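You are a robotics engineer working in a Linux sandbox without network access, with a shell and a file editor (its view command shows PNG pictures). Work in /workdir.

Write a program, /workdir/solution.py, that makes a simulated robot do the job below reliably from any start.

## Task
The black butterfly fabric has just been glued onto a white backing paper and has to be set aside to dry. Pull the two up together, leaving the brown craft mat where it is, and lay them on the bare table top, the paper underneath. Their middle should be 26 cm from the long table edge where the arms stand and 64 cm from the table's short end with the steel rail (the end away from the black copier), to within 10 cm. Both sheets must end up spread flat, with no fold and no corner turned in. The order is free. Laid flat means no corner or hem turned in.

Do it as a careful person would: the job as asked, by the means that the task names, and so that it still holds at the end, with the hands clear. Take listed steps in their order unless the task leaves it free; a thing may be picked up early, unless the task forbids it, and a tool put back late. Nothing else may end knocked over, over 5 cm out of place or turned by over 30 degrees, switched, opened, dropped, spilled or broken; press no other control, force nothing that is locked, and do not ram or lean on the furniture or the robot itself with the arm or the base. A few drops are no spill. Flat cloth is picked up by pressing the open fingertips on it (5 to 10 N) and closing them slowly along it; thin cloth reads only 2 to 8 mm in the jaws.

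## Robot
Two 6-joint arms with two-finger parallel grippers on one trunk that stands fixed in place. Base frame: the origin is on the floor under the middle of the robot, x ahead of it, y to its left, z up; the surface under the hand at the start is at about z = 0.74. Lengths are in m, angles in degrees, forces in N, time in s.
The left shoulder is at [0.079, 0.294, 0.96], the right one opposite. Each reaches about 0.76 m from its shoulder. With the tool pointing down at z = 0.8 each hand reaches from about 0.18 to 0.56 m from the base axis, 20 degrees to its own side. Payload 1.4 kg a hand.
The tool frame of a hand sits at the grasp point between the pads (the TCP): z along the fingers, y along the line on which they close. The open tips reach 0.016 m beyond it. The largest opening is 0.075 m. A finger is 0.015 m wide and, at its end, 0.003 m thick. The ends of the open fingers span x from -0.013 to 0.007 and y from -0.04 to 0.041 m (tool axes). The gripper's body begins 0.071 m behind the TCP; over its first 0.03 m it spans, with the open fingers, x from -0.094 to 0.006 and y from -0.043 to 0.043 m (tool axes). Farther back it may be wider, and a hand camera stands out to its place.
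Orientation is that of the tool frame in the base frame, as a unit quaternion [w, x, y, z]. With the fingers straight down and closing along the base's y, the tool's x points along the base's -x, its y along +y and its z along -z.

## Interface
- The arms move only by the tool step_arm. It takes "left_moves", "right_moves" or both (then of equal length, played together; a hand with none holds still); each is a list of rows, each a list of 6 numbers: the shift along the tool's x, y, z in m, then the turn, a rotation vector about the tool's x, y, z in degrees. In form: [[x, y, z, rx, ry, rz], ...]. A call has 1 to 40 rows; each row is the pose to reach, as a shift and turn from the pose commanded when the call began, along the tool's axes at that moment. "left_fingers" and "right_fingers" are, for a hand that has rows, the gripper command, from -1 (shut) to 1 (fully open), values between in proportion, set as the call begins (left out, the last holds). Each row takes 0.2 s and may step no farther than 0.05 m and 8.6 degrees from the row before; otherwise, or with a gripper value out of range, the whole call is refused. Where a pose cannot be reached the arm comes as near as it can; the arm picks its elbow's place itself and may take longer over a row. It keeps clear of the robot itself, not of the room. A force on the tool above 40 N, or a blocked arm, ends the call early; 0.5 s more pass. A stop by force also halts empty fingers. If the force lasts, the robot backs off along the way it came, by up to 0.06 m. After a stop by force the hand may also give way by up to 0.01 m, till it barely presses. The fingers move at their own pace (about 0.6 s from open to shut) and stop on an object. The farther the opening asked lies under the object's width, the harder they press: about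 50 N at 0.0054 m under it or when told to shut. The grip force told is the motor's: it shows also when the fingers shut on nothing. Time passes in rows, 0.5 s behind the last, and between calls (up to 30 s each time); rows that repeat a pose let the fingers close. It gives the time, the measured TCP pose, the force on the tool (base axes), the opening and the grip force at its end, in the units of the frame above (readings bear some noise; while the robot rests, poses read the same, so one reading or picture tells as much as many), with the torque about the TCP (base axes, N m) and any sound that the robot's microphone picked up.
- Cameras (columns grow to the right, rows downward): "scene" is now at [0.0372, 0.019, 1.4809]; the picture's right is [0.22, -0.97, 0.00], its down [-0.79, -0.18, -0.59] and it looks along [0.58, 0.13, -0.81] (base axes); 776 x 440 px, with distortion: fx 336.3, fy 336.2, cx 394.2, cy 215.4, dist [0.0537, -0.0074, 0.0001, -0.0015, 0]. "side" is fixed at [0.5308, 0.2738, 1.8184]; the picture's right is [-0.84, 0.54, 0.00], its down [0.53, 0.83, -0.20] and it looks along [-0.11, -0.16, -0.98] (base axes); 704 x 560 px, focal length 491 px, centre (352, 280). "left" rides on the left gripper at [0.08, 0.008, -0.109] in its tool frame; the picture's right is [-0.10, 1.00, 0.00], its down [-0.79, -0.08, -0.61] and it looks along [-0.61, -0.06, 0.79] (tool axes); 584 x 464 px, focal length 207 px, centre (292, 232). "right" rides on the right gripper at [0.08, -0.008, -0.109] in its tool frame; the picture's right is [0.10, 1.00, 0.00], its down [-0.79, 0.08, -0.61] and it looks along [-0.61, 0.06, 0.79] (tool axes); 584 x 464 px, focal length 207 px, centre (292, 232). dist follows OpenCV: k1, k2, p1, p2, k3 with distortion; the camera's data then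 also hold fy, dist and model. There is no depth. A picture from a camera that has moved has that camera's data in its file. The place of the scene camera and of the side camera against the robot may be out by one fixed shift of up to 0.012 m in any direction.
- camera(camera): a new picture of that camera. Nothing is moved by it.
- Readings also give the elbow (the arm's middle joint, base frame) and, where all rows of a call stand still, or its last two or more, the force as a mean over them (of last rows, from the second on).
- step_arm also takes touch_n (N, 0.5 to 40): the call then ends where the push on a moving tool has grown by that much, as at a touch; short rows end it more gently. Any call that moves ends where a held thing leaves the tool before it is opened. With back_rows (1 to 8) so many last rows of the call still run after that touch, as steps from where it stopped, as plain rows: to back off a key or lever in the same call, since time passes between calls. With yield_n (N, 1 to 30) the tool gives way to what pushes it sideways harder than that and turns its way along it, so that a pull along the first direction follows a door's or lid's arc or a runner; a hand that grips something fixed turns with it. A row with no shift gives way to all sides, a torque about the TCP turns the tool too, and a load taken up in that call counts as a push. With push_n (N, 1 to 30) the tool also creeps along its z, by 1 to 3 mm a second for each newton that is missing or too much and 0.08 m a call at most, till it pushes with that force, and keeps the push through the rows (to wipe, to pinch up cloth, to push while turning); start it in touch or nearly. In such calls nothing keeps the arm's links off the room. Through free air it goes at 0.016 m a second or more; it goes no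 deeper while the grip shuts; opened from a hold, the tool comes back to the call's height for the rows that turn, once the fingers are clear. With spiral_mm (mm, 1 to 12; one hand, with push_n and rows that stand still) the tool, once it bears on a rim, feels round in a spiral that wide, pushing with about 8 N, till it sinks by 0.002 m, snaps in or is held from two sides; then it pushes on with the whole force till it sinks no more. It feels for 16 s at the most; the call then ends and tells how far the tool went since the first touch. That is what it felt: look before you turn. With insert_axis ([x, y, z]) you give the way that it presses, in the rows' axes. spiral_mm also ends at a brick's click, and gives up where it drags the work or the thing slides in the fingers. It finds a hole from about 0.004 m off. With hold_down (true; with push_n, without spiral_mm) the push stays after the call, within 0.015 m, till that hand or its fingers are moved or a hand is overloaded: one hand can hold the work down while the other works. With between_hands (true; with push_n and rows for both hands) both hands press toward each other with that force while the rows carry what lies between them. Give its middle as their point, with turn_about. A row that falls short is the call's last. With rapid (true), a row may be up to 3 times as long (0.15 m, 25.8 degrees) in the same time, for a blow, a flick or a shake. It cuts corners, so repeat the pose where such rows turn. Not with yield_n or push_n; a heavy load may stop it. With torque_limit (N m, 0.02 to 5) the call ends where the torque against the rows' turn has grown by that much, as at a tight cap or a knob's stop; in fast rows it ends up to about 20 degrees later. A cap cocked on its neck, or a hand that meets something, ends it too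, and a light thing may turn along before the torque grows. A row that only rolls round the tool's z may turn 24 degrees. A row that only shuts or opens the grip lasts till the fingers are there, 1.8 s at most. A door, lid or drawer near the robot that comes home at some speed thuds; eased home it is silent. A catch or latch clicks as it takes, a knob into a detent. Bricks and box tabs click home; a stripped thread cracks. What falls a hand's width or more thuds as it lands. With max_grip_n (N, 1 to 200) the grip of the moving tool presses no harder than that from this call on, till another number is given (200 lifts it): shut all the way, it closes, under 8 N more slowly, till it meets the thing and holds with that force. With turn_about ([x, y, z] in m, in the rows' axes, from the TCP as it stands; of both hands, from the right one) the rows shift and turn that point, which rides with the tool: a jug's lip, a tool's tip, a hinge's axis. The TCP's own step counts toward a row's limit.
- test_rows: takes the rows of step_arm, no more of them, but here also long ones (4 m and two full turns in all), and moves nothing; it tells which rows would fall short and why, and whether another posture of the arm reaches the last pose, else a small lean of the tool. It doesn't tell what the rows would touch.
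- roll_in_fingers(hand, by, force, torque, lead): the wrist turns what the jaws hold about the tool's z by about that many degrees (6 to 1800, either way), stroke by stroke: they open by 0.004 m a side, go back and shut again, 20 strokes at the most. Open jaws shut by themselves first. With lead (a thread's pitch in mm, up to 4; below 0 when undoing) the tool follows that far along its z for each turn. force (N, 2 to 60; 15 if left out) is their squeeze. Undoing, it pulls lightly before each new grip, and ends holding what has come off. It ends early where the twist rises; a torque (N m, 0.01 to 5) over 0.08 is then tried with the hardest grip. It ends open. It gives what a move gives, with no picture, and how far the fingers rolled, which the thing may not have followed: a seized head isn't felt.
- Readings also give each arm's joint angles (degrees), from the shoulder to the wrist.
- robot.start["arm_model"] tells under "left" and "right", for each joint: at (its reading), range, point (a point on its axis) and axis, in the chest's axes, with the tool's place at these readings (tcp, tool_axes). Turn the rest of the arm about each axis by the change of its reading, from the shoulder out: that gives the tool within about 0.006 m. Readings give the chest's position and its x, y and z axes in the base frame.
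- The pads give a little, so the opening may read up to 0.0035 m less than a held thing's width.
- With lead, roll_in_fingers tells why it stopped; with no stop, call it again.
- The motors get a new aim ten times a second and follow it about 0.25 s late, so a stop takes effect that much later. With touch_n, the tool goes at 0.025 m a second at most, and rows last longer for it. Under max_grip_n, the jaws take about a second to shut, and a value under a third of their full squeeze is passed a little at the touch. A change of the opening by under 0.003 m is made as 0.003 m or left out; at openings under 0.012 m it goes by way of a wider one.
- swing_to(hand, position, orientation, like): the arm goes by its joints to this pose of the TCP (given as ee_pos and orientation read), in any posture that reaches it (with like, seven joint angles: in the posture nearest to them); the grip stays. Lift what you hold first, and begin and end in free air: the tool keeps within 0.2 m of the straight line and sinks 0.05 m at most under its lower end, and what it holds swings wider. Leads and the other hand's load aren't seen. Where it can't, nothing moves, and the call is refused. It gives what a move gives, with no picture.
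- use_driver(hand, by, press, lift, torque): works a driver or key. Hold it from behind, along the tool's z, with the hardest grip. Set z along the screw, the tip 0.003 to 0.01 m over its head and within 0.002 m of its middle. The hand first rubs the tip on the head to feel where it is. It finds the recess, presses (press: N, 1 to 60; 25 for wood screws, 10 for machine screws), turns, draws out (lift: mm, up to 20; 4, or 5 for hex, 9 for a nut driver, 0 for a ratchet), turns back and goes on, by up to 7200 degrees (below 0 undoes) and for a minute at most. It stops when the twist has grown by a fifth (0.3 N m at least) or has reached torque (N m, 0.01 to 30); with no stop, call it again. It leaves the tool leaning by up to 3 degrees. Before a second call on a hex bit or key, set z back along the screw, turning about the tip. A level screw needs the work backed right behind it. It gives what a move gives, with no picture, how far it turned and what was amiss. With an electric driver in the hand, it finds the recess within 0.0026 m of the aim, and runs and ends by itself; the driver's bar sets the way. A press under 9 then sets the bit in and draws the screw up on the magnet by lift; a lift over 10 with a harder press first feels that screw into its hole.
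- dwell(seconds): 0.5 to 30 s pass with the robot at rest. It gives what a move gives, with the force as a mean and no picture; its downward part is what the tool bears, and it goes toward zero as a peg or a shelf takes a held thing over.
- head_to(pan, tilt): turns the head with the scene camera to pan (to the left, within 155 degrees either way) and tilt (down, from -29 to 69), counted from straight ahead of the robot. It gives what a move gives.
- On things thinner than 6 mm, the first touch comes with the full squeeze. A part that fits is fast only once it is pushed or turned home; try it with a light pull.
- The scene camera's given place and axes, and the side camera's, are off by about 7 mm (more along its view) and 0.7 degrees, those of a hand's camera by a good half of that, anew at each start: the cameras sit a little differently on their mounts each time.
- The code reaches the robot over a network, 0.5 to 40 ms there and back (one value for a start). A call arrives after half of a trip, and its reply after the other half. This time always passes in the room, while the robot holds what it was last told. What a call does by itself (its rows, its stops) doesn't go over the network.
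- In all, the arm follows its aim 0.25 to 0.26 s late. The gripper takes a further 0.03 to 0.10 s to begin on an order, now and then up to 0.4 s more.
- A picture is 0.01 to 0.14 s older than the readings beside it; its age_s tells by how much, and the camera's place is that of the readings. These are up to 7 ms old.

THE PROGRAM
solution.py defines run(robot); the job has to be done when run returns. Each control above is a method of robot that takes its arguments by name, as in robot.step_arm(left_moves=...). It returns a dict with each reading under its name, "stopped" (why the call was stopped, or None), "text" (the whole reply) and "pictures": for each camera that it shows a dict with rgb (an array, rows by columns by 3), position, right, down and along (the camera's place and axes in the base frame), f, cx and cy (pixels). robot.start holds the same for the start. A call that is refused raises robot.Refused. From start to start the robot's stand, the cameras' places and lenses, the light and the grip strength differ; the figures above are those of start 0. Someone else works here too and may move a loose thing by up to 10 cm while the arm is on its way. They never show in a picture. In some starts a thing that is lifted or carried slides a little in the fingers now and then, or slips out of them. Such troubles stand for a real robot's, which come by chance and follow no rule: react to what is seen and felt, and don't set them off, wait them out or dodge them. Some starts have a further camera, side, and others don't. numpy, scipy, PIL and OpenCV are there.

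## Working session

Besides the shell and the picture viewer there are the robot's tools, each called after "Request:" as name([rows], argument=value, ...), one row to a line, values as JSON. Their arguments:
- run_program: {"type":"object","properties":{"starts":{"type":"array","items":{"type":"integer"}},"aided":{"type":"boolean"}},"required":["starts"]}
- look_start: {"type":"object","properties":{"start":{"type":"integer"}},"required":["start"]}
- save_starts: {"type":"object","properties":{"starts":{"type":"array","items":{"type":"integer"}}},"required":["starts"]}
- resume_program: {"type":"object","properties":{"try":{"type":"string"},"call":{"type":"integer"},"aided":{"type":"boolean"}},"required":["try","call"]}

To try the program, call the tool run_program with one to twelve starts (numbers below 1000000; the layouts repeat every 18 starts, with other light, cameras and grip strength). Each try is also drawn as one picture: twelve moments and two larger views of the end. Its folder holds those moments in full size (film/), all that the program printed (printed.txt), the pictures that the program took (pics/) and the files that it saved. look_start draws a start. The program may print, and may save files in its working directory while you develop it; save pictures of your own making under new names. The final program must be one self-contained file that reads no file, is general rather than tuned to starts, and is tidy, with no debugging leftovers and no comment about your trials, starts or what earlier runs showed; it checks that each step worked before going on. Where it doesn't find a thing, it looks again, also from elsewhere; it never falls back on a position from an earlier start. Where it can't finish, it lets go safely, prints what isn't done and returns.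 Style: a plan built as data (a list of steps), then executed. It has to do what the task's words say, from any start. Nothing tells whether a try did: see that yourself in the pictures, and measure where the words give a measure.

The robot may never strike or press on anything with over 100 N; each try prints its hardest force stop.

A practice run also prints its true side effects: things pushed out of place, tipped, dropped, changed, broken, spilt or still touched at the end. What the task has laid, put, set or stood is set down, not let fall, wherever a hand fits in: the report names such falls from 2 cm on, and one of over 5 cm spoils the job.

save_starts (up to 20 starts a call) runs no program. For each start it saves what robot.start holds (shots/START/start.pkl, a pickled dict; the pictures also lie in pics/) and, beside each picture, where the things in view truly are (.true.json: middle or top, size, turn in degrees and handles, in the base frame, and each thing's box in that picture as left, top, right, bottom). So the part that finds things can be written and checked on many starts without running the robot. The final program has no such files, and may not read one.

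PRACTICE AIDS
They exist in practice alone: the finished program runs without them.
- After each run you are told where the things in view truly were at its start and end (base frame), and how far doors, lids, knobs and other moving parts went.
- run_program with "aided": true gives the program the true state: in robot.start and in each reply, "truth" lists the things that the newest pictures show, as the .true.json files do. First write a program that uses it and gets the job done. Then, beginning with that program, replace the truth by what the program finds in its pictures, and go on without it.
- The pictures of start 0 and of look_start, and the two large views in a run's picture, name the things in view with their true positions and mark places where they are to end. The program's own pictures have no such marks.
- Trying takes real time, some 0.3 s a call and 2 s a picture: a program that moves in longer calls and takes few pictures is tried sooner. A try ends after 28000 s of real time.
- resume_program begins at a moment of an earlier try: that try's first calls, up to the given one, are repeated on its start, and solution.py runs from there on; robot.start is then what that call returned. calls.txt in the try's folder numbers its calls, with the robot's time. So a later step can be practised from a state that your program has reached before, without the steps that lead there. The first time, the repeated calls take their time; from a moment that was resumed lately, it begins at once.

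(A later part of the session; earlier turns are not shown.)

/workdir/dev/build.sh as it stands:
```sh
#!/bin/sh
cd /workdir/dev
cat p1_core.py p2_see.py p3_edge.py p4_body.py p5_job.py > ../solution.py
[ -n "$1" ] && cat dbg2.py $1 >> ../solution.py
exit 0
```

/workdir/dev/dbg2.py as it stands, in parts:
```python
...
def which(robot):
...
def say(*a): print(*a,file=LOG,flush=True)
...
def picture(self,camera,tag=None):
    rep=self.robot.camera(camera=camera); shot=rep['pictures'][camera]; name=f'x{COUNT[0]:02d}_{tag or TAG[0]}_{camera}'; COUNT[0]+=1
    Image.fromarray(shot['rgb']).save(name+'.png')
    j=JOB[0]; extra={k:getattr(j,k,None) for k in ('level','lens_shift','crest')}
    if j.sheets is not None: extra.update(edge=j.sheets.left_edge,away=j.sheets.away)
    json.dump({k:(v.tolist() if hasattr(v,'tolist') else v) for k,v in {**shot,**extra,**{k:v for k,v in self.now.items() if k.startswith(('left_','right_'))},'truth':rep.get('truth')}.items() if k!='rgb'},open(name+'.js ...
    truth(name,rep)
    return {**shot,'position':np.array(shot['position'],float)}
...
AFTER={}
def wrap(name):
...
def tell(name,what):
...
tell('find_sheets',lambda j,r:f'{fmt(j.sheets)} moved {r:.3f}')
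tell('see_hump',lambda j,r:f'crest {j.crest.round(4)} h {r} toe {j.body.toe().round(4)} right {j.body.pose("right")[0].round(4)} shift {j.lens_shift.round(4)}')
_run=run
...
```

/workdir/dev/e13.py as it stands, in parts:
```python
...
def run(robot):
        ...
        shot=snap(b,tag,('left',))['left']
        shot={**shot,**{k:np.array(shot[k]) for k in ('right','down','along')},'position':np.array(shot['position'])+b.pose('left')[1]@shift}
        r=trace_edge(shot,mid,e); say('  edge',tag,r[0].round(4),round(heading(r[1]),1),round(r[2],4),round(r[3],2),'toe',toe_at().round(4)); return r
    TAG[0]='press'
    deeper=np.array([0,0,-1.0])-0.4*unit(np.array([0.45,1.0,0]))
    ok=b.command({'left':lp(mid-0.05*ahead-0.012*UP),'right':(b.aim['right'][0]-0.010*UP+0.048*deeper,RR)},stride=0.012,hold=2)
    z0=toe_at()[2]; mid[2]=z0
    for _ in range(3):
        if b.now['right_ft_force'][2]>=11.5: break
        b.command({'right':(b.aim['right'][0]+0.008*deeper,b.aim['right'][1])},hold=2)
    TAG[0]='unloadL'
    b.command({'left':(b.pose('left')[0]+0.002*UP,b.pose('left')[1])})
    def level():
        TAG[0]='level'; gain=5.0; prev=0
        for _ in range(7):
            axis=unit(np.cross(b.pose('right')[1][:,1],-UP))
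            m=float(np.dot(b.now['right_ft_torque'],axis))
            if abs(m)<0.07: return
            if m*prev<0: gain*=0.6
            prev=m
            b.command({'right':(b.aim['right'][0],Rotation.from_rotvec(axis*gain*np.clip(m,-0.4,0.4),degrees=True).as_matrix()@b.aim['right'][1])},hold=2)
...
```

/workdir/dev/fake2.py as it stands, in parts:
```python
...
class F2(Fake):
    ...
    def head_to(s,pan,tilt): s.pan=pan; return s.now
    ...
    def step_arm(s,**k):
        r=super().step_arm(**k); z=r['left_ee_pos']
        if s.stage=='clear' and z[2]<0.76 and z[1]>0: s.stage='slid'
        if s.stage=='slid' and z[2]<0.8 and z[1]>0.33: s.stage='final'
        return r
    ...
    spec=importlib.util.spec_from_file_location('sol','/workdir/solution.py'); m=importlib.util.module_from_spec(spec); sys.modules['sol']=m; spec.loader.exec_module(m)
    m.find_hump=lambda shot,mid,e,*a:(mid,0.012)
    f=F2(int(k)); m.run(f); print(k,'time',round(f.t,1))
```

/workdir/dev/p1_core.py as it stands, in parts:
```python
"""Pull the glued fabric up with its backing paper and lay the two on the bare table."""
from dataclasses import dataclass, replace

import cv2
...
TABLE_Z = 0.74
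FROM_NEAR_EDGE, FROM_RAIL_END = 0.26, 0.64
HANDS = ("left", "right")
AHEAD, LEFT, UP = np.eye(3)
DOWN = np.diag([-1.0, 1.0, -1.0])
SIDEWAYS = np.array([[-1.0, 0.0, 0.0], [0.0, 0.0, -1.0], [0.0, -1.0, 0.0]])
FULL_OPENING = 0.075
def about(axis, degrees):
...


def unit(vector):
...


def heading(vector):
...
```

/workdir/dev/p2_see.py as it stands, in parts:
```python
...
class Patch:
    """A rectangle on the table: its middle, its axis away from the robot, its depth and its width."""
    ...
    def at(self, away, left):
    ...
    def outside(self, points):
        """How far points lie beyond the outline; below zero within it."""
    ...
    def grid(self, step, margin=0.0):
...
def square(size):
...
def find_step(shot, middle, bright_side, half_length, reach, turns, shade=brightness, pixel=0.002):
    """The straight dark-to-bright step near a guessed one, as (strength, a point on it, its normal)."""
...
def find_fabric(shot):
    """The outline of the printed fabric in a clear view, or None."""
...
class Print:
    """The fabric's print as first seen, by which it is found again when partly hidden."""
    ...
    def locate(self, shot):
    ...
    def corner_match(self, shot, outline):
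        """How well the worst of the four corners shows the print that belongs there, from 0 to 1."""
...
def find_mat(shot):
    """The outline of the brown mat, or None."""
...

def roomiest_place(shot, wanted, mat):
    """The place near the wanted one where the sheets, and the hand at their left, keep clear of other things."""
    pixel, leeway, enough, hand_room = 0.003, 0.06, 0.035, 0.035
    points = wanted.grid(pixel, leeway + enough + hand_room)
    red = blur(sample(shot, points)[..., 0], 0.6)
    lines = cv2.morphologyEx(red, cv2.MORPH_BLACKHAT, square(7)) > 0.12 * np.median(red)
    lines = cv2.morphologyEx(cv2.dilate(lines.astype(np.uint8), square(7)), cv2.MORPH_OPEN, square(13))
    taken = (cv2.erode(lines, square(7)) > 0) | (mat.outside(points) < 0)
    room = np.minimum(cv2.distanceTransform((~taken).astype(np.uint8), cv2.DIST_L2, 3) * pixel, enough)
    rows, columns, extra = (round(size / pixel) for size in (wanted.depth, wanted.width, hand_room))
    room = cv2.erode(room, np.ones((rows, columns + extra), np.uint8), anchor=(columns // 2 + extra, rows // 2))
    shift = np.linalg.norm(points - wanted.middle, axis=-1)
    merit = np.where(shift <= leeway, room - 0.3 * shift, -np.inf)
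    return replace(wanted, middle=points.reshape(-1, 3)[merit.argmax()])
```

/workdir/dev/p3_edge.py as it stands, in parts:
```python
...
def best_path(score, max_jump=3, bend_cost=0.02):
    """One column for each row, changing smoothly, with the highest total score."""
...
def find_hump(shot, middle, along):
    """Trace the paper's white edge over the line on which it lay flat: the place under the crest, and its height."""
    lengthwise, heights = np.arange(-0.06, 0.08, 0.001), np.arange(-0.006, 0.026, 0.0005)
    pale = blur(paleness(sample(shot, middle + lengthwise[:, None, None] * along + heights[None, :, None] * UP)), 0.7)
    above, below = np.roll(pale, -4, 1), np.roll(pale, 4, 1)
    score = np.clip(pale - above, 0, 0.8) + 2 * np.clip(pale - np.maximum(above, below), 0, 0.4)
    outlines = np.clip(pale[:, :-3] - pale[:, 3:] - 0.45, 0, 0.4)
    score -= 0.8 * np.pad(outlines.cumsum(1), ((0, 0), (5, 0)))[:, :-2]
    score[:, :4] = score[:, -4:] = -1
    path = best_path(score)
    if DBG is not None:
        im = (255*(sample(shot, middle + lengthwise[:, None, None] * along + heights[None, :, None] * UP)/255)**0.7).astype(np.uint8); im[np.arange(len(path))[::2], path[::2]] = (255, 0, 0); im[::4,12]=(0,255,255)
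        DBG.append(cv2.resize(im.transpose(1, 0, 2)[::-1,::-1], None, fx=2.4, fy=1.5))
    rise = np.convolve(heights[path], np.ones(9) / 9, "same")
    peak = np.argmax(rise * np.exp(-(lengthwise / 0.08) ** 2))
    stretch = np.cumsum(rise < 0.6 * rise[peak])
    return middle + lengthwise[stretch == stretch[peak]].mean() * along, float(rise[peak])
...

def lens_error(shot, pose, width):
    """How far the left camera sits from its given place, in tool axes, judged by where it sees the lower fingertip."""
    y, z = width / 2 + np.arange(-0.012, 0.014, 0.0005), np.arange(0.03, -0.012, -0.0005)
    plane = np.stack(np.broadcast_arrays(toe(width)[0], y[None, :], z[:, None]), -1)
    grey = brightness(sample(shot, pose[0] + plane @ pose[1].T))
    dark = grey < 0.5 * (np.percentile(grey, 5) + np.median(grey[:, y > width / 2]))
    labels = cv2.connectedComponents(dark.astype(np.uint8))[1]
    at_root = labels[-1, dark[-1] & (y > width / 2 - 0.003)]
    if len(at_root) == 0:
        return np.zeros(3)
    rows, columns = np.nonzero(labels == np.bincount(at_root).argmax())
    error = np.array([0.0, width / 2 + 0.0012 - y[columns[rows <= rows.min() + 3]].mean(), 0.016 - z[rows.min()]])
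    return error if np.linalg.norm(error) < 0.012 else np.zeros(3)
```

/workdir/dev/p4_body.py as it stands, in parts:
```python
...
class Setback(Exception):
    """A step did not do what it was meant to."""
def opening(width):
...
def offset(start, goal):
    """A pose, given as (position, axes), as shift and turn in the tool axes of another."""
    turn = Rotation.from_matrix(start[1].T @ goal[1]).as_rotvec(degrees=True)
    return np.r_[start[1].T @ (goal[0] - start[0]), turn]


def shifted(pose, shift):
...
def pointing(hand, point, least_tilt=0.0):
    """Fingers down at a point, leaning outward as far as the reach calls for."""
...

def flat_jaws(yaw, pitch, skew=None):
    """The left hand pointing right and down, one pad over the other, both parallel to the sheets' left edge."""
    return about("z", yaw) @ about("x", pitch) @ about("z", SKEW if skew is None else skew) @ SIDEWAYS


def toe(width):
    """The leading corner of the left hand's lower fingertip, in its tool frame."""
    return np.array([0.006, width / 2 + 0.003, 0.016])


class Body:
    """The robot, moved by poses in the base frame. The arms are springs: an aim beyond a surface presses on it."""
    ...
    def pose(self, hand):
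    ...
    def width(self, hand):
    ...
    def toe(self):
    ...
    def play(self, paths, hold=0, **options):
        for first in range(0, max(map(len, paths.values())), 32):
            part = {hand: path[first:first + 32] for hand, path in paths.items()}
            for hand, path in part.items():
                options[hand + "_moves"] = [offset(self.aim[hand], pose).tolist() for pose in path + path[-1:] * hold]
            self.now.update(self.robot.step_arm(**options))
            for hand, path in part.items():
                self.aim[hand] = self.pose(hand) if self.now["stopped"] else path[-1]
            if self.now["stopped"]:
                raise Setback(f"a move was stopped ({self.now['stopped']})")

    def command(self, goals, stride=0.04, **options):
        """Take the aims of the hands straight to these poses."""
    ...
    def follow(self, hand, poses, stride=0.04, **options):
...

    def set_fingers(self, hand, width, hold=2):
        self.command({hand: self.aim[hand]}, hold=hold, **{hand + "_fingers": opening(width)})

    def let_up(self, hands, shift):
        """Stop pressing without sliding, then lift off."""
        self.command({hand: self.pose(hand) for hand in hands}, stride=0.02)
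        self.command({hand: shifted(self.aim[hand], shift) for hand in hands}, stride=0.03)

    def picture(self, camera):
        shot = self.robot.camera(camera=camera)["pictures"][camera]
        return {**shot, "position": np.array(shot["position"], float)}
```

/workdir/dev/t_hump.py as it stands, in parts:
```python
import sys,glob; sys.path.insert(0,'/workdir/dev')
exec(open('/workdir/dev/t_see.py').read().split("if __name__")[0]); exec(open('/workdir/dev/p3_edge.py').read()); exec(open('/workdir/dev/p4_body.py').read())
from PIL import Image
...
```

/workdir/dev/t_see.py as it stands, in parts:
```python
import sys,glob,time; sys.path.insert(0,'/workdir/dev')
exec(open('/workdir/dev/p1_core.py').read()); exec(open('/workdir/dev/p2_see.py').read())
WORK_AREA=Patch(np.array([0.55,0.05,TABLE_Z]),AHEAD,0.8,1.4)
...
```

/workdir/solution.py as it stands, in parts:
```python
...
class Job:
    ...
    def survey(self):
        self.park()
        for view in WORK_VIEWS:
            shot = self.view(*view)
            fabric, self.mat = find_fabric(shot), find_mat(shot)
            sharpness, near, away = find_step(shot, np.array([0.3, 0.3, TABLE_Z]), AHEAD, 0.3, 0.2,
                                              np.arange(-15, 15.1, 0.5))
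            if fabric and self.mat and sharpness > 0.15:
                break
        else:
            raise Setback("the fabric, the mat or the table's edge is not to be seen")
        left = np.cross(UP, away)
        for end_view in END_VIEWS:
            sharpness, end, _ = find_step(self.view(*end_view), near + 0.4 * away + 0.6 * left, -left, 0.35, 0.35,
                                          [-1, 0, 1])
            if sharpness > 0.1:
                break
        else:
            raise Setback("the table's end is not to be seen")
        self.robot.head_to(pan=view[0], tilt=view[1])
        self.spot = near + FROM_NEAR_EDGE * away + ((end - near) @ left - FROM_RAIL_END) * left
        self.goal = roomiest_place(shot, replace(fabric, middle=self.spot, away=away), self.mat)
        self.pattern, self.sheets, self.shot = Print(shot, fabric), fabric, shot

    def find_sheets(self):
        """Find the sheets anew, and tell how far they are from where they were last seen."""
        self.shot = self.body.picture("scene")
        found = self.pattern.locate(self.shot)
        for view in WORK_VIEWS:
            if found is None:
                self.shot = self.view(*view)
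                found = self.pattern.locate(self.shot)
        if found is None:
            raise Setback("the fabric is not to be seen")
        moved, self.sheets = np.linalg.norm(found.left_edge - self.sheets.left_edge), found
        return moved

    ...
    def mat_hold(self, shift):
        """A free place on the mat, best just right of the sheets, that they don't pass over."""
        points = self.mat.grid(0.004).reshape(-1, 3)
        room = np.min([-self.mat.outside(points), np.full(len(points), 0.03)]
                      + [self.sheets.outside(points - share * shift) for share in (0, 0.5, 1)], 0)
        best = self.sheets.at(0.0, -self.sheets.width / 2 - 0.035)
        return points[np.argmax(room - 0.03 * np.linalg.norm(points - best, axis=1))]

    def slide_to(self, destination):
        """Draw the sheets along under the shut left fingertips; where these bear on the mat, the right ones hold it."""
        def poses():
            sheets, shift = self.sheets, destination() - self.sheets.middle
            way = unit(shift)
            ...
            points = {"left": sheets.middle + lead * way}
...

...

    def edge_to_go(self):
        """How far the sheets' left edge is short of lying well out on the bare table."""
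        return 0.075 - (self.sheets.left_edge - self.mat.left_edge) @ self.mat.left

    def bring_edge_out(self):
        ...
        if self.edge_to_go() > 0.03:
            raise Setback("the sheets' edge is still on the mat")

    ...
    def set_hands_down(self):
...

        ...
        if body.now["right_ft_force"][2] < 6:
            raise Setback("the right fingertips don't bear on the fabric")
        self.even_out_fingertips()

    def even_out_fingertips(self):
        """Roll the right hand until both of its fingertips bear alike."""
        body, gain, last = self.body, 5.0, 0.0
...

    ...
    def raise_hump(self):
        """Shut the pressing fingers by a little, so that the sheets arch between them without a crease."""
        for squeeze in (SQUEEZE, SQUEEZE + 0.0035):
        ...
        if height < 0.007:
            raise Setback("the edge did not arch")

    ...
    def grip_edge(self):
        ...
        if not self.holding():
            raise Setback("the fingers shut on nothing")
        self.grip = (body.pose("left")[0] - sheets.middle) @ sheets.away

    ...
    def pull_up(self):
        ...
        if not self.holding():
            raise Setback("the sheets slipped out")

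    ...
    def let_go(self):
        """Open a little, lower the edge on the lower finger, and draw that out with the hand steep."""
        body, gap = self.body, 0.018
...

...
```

View /tmp/m.png

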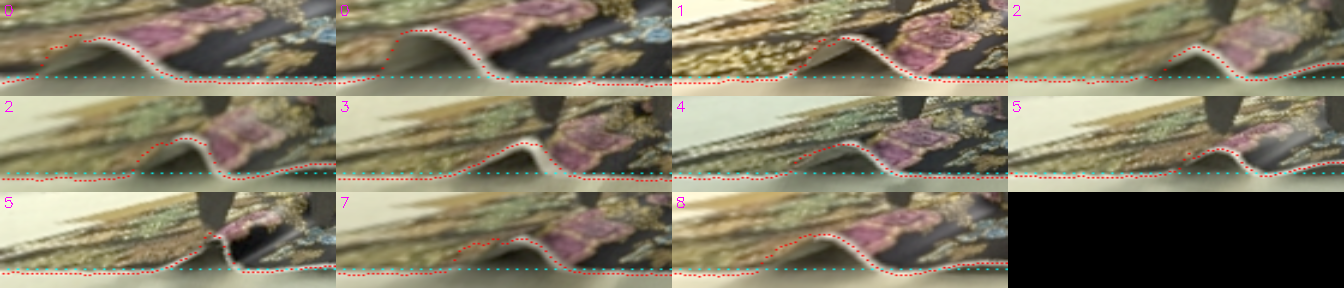

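```bash
cd /workdir && python - <<'E'
import re
p='dev/p3_edge.py'; s=open(p).read()
a=s.index('    path = best_path(score)'); b=s.index('def lens_error')
s=s[:a]+'''    trace = np.convolve(np.pad(heights[best_path(score)], 4, "edge"), np.ones(9) / 9, "valid")
    floor = np.percentile(trace, 15)
    rise = trace - floor
    peak = np.argmax(rise * np.exp(-(lengthwise / 0.08) ** 2))
    stretch = np.cumsum(rise < 0.6 * rise[peak])
    ray = middle + lengthwise[stretch == stretch[peak]].mean() * along + floor * UP - shot["position"]
    return shot["position"] + ray * (middle[2] - shot["position"][2]) / ray[2], float(rise[peak])


'''+s[b:]
s=s.replace('np.arange(-0.06, 0.08, 0.001), np.arange(-0.006, 0.026, 0.0005)','np.arange(-0.06, 0.075, 0.001), np.arange(-0.008, 0.026, 0.0005)')
open(p,'w').write(s)

p='dev/p2_see.py'; s=open(p).read()
s=s.replace('def roomiest_place(shot, wanted, mat):','def roomiest_place(shot, wanted, mat, sheets):')
s=s.replace('taken = (cv2.erode(lines, square(7)) > 0) | (mat.outside(points) < 0)','taken = (cv2.erode(lines, square(7)) > 0) & (sheets.outside(points) > 0.02) | (mat.outside(points) < 0)')
open(p,'w').write(s)

p='dev/p4_body.py'; s=open(p).read()
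a=s.index('def flat_jaws'); b=s.index('def toe(')
s=s[:a]+'''def scooping(yaw, pitch):
    """The left hand pointing right, forward by yaw and down by pitch, one finger over the other."""
    return about("z", yaw) @ about("x", pitch) @ SIDEWAYS


def carrying(yaw, slope):
    """The left hand with its pads in the plane of sheets that are turned by yaw and slope down to the right."""
    return about("z", yaw) @ about("x", slope) @ about("z", SKEW) @ SIDEWAYS


'''+s[b:]
s=s.replace('The leading corner of the left hand\'s lower fingertip','The corner of the left hand\'s lower fingertip that its camera sees')
open(p,'w').write(s)
E
cat > dev/p5_job.py <<'E'


# ---------------------------------------------------------------- the job

WORK_AREA = Patch(np.array([0.55, 0.05, TABLE_Z]), AHEAD, 0.8, 1.4)
WORK_VIEWS = [(0, 58), (-15, 54), (15, 54), (0, 66)]
END_VIEWS = [(30, 50), (45, 42), (15, 46)]
ARM_BASES = {"left": np.array([0.06, 0.3, 0.0]), "right": np.array([0.06, -0.3, 0.0])}
PARKED = {"left": (np.array([0.13, 0.55, 1.0]), about("z", 30) @ DOWN), "right": (np.array([0.2, -0.5, 1.0]), DOWN)}

SKEW, SCOOP_PITCH, SCOOP_OPENING = 20.0, 30.0, 0.04
SQUEEZE, BITE = 0.009, 0.015
FARTHEST_RELEASE = 0.54
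# The gripped edge on its way between lying and hanging sheets: its height, their slope there, the part of its way across.
DRAPE = [(0.05, 41, 0.0), (0.12, 53, 0.115), (0.2, 60, 0.3), (0.26, 60, 0.46), (0.3, 60, 0.65), (0.325, 60, 0.88),
         (0.355, 60, 1.0)]
LIFTING_TRIES, PASSES = 4, 7


class Job:
    def __init__(self, robot):
        self.robot, self.body = robot, Body(robot)
        self.shot = self.pattern = self.sheets = self.mat = self.first_mat = self.spot = self.goal = None
        self.level = self.lens_error = self.crest = self.edge_way = self.grip_offset = None
        self.lifting = self.carrying = self.lifted = self.laid = False
        self.lifting_tries = 0

    # -- looking

    def view(self, pan, tilt):
        self.robot.head_to(pan=pan, tilt=tilt)
        return self.body.picture("scene")

    def park(self):
        self.body.move(PARKED, stride=0.048)

    def find_spot(self, near, away):
        """The place that the task names, measured from the table's near edge and its end on the left."""
        left = np.cross(UP, away)
        for view in END_VIEWS:
            sharpness, end, _ = find_step(self.view(*view), near + 0.4 * away + 0.6 * left, -left, 0.35, 0.35, [0])
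            if sharpness > 0.1:
                return near + FROM_NEAR_EDGE * away + ((end - near) @ left - FROM_RAIL_END) * left
        raise Setback("the table's end is not to be seen")

    def survey(self):
        self.park()
        for view in WORK_VIEWS:
            shot = self.view(*view)
            sheets = self.pattern.locate(shot) if self.pattern else find_fabric(shot)
            mat = find_mat(shot)
            sharpness, near, away = find_step(shot, np.array([0.3, 0.3, TABLE_Z]), AHEAD, 0.3, 0.2,
                                              np.arange(-15, 15.1, 0.5))
            if sheets and mat and sharpness > 0.15:
                break
        else:
            raise Setback("the fabric, the mat or the table's edge is not to be seen")
        self.spot = self.find_spot(near, away)
        self.robot.head_to(pan=view[0], tilt=view[1])
        self.shot, self.sheets, self.mat, self.first_mat = shot, sheets, mat, self.first_mat or mat
        self.pattern = self.pattern or Print(shot, sheets)
        self.goal = roomiest_place(shot, replace(sheets, middle=self.spot, away=away), mat, sheets)
        room_for_hand = (self.goal.left_edge - sheets.left_edge) @ self.goal.left > 0.15
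        self.lifting = room_for_hand and not self.laid and self.lifting_tries < LIFTING_TRIES

    def find_sheets(self):
        """Find the sheets anew, and tell how far they are from where they were last seen."""
        self.shot = self.body.picture("scene")
        found = self.pattern.locate(self.shot)
        if found is None:
            raise Setback("the fabric is not to be seen")
        moved, self.sheets = np.linalg.norm(found.left_edge - self.sheets.left_edge), found
        return moved

    def confirm_sheets(self):
        if self.find_sheets() > 0.012:
            raise Setback("the sheets have been moved")

    # -- sliding

    def mat_hold(self, shift):
        """A free place on the mat, best just right of the sheets, that they don't pass over."""
        points = self.mat.grid(0.004).reshape(-1, 3)
        room = np.min([-self.mat.outside(points), np.full(len(points), 0.03)]
                      + [self.sheets.outside(points - share * shift) for share in (0, 0.5, 1)], 0)
        best = self.sheets.at(0.0, -self.sheets.width / 2 - 0.035)
        return points[np.argmax(room - 0.03 * np.linalg.norm(points - best, axis=1))]

    def slide(self, shift):
        """Draw the sheets along under the shut left fingertips; where these bear on the mat, the right ones hold it."""
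        body, sheets, way = self.body, self.sheets, unit(shift)
        lead = min((sheets.depth / 2 - 0.04) / max(abs(way @ sheets.away), 1e-3),
                   (sheets.width / 2 - 0.037) / max(abs(way @ sheets.left), 1e-3))
        points = {"left": sheets.middle + lead * way}
        if self.mat.outside(points["left"]) < 0.02:
            points["right"] = self.mat_hold(shift)
        poses = {hand: (point, pointing(hand, point, 18 if hand == "left" else 0)) for hand, point in points.items()}
        body.move({hand: shifted(pose, 0.07 * UP) for hand, pose in poses.items()}, stride=0.048,
                  **{hand + "_fingers": -1 for hand in poses})
        self.confirm_sheets()
        body.move({hand: shifted(pose, 0.027 * UP) for hand, pose in poses.items()})
        pressing = {"left": 0.006 * unit((ARM_BASES["left"] - points["left"]) * [1, 1, 0]) - 0.028 * UP,
                    "right": -0.045 * UP}
        body.command({hand: shifted(body.aim[hand], pressing[hand]) for hand in poses}, stride=0.012, hold=1)
        body.command({"left": shifted(body.aim["left"], shift + 0.012 * way)}, stride=0.015, hold=1)
        body.unload(poses)
        body.command({hand: shifted(body.aim[hand], 0.06 * UP) for hand in poses})

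    def edge_to_go(self):
        """How far the sheets' left edge is short of lying well out on the bare table."""
        return 0.075 - (self.sheets.left_edge - self.mat.left_edge) @ self.mat.left

    def bring_edge_out(self):
        if self.edge_to_go() > 0.03:
            self.slide(self.edge_to_go() * self.goal.left)
            self.find_sheets()
        if self.edge_to_go() > 0.03:
            raise Setback("the sheets' edge is still on the mat")

    # -- taking hold

    def scoop(self, point):
        axes = scooping(heading(self.sheets.away) + SKEW, SCOOP_PITCH)
        return point - axes @ toe(SCOOP_OPENING), axes

    def at_edge(self, height):
        """The left hand's lower finger beside the edge and the open right fingers over the fabric, at a height."""
        sheets = self.sheets
        axes = about("z", heading(sheets.away)) @ about("x", 30) @ about("z", 90) @ DOWN
        return {"left": self.scoop(sheets.left_edge + 0.05 * sheets.left + height * UP),
                "right": (sheets.left_edge - 0.05 * sheets.left + (height + 0.015) * UP, axes)}

    def go_to_edge(self):
        body = self.body
        self.lifting_tries += 1
        body.move({"left": shifted(self.at_edge(0.085)["left"], [-0.02, 0.04, 0.0]),
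                   "right": (self.sheets.middle + [-0.02, -0.15, 0.13], about("z", 45) @ DOWN)},
                  left_fingers=opening(SCOOP_OPENING), right_fingers=1, stride=0.048)
        body.move(self.at_edge(0.045), stride=0.048)
        self.confirm_sheets()
        self.lens_error = lens_error(body.picture("left"), body.pose("left"), body.width("left"))
        body.move(self.at_edge(0.016), hold=1)

    def rest_finger_on_table(self):
        body = self.body
        body.command({"left": self.at_edge(-0.006)["left"]}, stride=0.012, hold=1)
        for _ in range(6):
            if body.pose("left")[0][2] - body.aim["left"][0][2] > 0.008:
                body.command({"left": shifted(body.pose("left"), -0.003 * UP)})
                self.level = body.toe()[2]
                return
            body.command({"left": shifted(body.aim["left"], -0.005 * UP)}, hold=1)
        raise Setback("the left finger does not meet the table")

    def press_on_fabric(self):
        # The arm gives outward under load; aiming inward as well keeps the fingertips in their place.
        body, deeper = self.body, np.array([-0.22, -0.38, -1.0])
        body.command({"right": shifted(body.aim["right"], 0.048 * deeper - 0.012 * UP)}, stride=0.012, hold=2)
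        for _ in range(3):
            if body.now["right_ft_force"][2] < 11.5:
                body.command({"right": shifted(body.aim["right"], 0.008 * deeper)}, hold=2)
        if body.now["right_ft_force"][2] < 6:
            raise Setback("the right fingertips don't bear on the fabric")
        self.even_out_fingertips()

    def even_out_fingertips(self):
        """Roll the right hand until both of its fingertips bear alike."""
        body, gain, last = self.body, 5.0, 0.0
        for _ in range(7):
            axis = unit(np.cross(UP, body.pose("right")[1][:, 1]))
            torque = float(np.dot(body.now["right_ft_torque"], axis))
            if abs(torque) < 0.07:
                return
            gain, last = gain * (0.6 if torque * last < 0 else 1), torque
            roll = Rotation.from_rotvec(axis * gain * np.clip(torque, -0.4, 0.4), degrees=True).as_matrix()
            body.command({"right": (body.aim["right"][0], roll @ body.aim["right"][1])}, hold=2)

    def hand_view(self):
        shot = self.body.picture("left")
        return {**shot, "position": shot["position"] + self.body.pose("left")[1] @ self.lens_error}

    def raise_hump(self):
        """Shut the pressing fingers by a little, so that the sheets arch between them without a crease."""
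        body, sheets = self.body, self.sheets
        guess = sheets.at((body.pose("right")[0] - sheets.middle) @ sheets.away, sheets.width / 2 + 0.01)
        contrast, edge, self.edge_way = find_edge(self.hand_view(), np.r_[guess[:2], self.level], sheets.away)
        if contrast < 0.25:
            raise Setback("the left hand does not see the edge")
        for squeeze, enough in ((SQUEEZE, 0.0085), (SQUEEZE + 0.0035, 0.007)):
            body.set_fingers("right", FULL_OPENING - squeeze)
            self.crest, height = find_hump(self.hand_view(), edge, self.edge_way)
            if height >= enough:
                return
        raise Setback("the edge did not arch")

    def toe_offset(self):
        """Where the lower fingertip is against the middle of the hump's mouth: (along the edge, into the mouth)."""
        tip = self.body.toe() + 0.008 * self.sheets.away - self.crest
        return tip @ self.sheets.away, -tip @ self.sheets.left

    def toe_to(self, depth):
        point = self.crest - 0.008 * self.sheets.away - depth * self.sheets.left
        self.body.move({"left": self.scoop(point)}, stride=0.008, hold=1)

    def slip_finger_under(self):
        self.toe_to(-0.022)
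        for depth in (-0.015, -0.009):
            self.toe_to(depth)
            crest, height = find_hump(self.hand_view(), self.crest, self.edge_way)
            if height > 0.005 and np.linalg.norm(crest - self.crest) < 0.025:
                self.crest = crest
        for _ in range(5):
            self.toe_to(-0.005)
            if abs(self.toe_offset()[0]) < 0.003:
                break
        for depth in (0.004, BITE, BITE, BITE):
            if self.toe_offset()[1] < BITE - 0.003:
                self.toe_to(depth)
        if self.toe_offset()[1] < BITE / 2:
            raise Setback("the finger did not get under the edge")

    def check_hold(self, complaint):
        self.carrying = self.body.width("left") > 0.0006
        if not self.carrying:
            raise Setback(complaint)

    def grip_edge(self):
        body, sheets = self.body, self.sheets
        body.unload(["right"])
        body.command({"right": shifted(body.aim["right"], 0.05 * UP - 0.02 * sheets.left)}, stride=0.03)
        body.move({"right": (sheets.middle + [-0.12, -0.2, 0.2], about("z", 45) @ DOWN)}, stride=0.048)
        body.set_fingers("left", 0.0, hold=4)
        self.check_hold("the fingers shut on nothing")
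        self.grip_offset = np.clip((body.pose("left")[0] - sheets.middle) @ sheets.away - 0.005, -0.03, 0.03)

    # -- moving the sheets

    def drape(self, low, yaw):
        """The left hand's poses from over a point where the sheets lie up to where they hang clear of the table."""
        high = np.array([min(low[0], 0.44), self.goal.at(0.0, -self.goal.width / 2 - 0.025)[1]])
        return [(np.r_[low[:2] + part * (high - low[:2]), self.level + height], carrying(yaw, slope))
                for height, slope, part in DRAPE]

    def pull_up(self):
        self.body.follow("left", self.drape(self.body.pose("left")[0], heading(self.sheets.away)), stride=0.03)
        self.check_hold("the sheets slipped out")
        self.lifted = True

    def lay_down(self):
        low = self.goal.at(self.grip_offset, self.goal.width / 2 - 0.018)
        low[0] = min(low[0], FARTHEST_RELEASE)
        height = self.body.pose("left")[0][2]
        path = self.drape(low, heading(self.goal.away))
        self.body.follow("left", [pose for pose in path[:0:-1] if pose[0][2] < height - 0.01] + path[:1],
                         stride=0.03, hold=1)
        self.check_hold("the sheets slipped out")

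    def let_go(self):
        """Open a little, lower the edge on the lower finger, and draw that out with the hand steep."""
        body, gap = self.body, 0.018
        self.carrying = False
        body.set_fingers("left", gap)
        under = np.r_[body.toe()[:2], self.level]
        for shift, pitch, stride in (([-0.004, 0.010, 0.008], 46, 0.012), ([-0.025, 0.036, 0.018], 60, 0.012),
                                     ([-0.06, 0.045, 0.10], 60, 0.04)):
            axes = scooping(35, pitch)
            body.move({"left": (under + shift - axes @ toe(gap), axes)}, stride=stride)
        self.laid = True

    # -- finishing

    def misplaced(self):
        sheets, error = self.sheets, self.goal.middle - self.sheets.middle
        corners = sheets.at(np.array([-1, 1]) * sheets.depth / 2, -sheets.width / 2)
        on_mat = self.mat.outside(corners).min() < 0.005 and error @ self.goal.left > 0.01
        return on_mat or abs(error @ self.goal.left) > 0.03 or np.linalg.norm(self.spot - sheets.middle) > 0.07

    def put_right(self):
        self.park()
        self.find_sheets()
        for _ in range(3):
            if self.misplaced():
                self.slide(self.goal.middle - self.sheets.middle)
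                self.park()
                self.find_sheets()

    def report(self):
        mat = find_mat(self.shot)
        distance = np.linalg.norm(self.spot - self.sheets.middle)
        faults = [text for failed, text in (
            (not self.lifted, "the sheets were only slid, not pulled up"),
            (distance > 0.09, "the sheets are not at their place"),
            (self.pattern.corner_match(self.shot, self.sheets) < 0.4, "a corner does not seem to lie flat"),
            (mat is None or np.linalg.norm(mat.middle - self.first_mat.middle) > 0.04, "the mat is not where it was"),
        ) if failed]
        print("Not done: " + "; ".join(faults) if faults else f"Done: the sheets lie {100 * distance:.0f} cm from the spot.")

    def back_off(self):
        """Set down what is held and take both hands out of the way, whatever was going on."""
        body = self.body
        moves = [self.lay_down, self.let_go] if self.carrying and body.width("left") > 0.0006 else [
            lambda: body.unload(HANDS),
            lambda: body.move({"left": shifted(body.pose("left"), [-0.01, 0.025, 0.012]),
                               "right": shifted(body.pose("right"), 0.03 * UP)}, stride=0.015),
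            lambda: body.move({hand: (np.maximum(body.pose(hand)[0], 0.88 * UP - LEFT), body.pose(hand)[1])
                               for hand in HANDS})]
        for move in moves + [self.park]:
            with suppress(Setback):
                move()
        self.carrying = False


@dataclass
class Step:
    what: str
    action: Callable
    part_of_lifting: bool = False


PLAN = [
    Step("look over the table", Job.survey),
    Step("draw the sheets' left edge out onto the bare table", Job.bring_edge_out, True),
    Step("bring both hands to that edge", Job.go_to_edge, True),
    Step("rest the left hand's lower finger beside it", Job.rest_finger_on_table, True),
    Step("press the right fingertips on the fabric", Job.press_on_fabric, True),
    Step("arch the edge", Job.raise_hump, True),
    Step("slip the finger under both sheets", Job.slip_finger_under, True),
    Step("grip them", Job.grip_edge, True),
    Step("pull them up", Job.pull_up, True),
    Step("lay them down", Job.lay_down, True),
    Step("let go", Job.let_go, True),
    Step("put their place right", Job.put_right),
    Step("check the result", Job.report),
]


def run(robot):
    job = Job(robot)
    for _ in range(PASSES):
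        try:
            for step in PLAN:
                if job.lifting or not step.part_of_lifting:
                    step.action(job)
            return
        except Setback as why:
            print(f"Could not {step.what}: {why}.")
            job.back_off()
    print("Not done: the sheets could not be " + ("checked at their place." if job.laid else "laid at their place."))
E
python - <<'E'
p='/workdir/dev/p4_body.py'; s=open(p).read()
a=s.index('    def let_up'); b=s.index('    def picture')
s=s[:a]+'''    def unload(self, hands):
        """Stop pressing, without sliding."""
        self.command({hand: self.pose(hand) for hand in hands}, stride=0.02)

'''+s[b:]
s=s.replace('''            self.now.update(self.robot.step_arm(**options))
''','''            try:
                self.now.update(self.robot.step_arm(**options))
            except self.robot.Refused as refusal:
                raise Setback(f"a move was refused ({refusal})") from refusal
''')
open(p,'w').write(s)
p='/workdir/dev/p1_core.py'; s=open(p).read()
s=s.replace('from dataclasses import dataclass, replace\n','from contextlib import suppress\nfrom dataclasses import dataclass, replace\nfrom typing import Callable\n')
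open(p,'w').write(s)
p='/workdir/dev/dbg2.py'; s=open(p).read()
a=s.index("tell('see_hump'")
s=s[:a]+'''_fh=find_hump
def find_hump(shot,m,w):
    r=_fh(shot,m,w); j=JOB[0]; say('  > see_hump crest',r[0].round(4),'h',round(r[1],4),'toe',j.body.toe().round(4),'right',j.body.pose('right')[0].round(4),'shift',j.lens_error.round(4)); return r
_fe=find_edge
def find_edge(shot,m,w):
    r=_fe(shot,m,w); say('  > edge',round(r[0],2),r[1].round(4),round(heading(r[2]),1)); return r
tell('toe_to',lambda j,r:f'offset {(np.array(j.toe_offset())*1000).round(1)} z {(j.body.toe()[2]-j.level)*1000:.1f}')
tell('report',lambda j,r:f'corner {j.pattern.corner_match(j.shot,j.sheets):.2f}')
_run=run
def run(robot):
    setup(which(robot),robot)
    for st in PLAN:
        n=st.action.__name__; wrap(n); st.action=getattr(Job,n)
    wrap('back_off')
    _run(robot)
'''
s=s.replace("('level','lens_shift','crest')","('level','lens_error','crest','edge_way')")
open(p,'w').write(s)
p='/workdir/dev/fake2.py'; s=open(p).read()
s=s.replace("r=super().step_arm(**k); z=r['left_ee_pos']","r=super().step_arm(**k); z=r['left_ee_pos']\n        if 0.73<z[2]<0.768 and abs(r['left_grip_width']-0.04)<0.002: r['left_ee_pos']=[z[0],z[1],0.768]")
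s=s.replace("    m.find_hump=lambda shot,mid,e,*a:(mid,0.012)","    m.find_hump=lambda shot,mid,e,*a:(mid,0.012); m.find_edge=lambda shot,mid,e:(1,mid,e)")
open(p,'w').write(s)
E
cat > dev/v16.py <<'E'
def setup(k,robot):
    AFTER.update(slip_finger_under=['left'],grip_edge=['left'],pull_up=['scene'],lay_down=['scene'])
    say('start',k)
E
dev/build.sh v16.py && python dev/fake2.py 0 1 2 2>&1 | cut -c1-200 | head -30
```

```text
Done: the sheets lie 2 cm from the spot.
0 time 50.8
Done: the sheets lie 2 cm from the spot.
1 time 51.8
Done: the sheets lie 4 cm from the spot.
2 time 51.4
```

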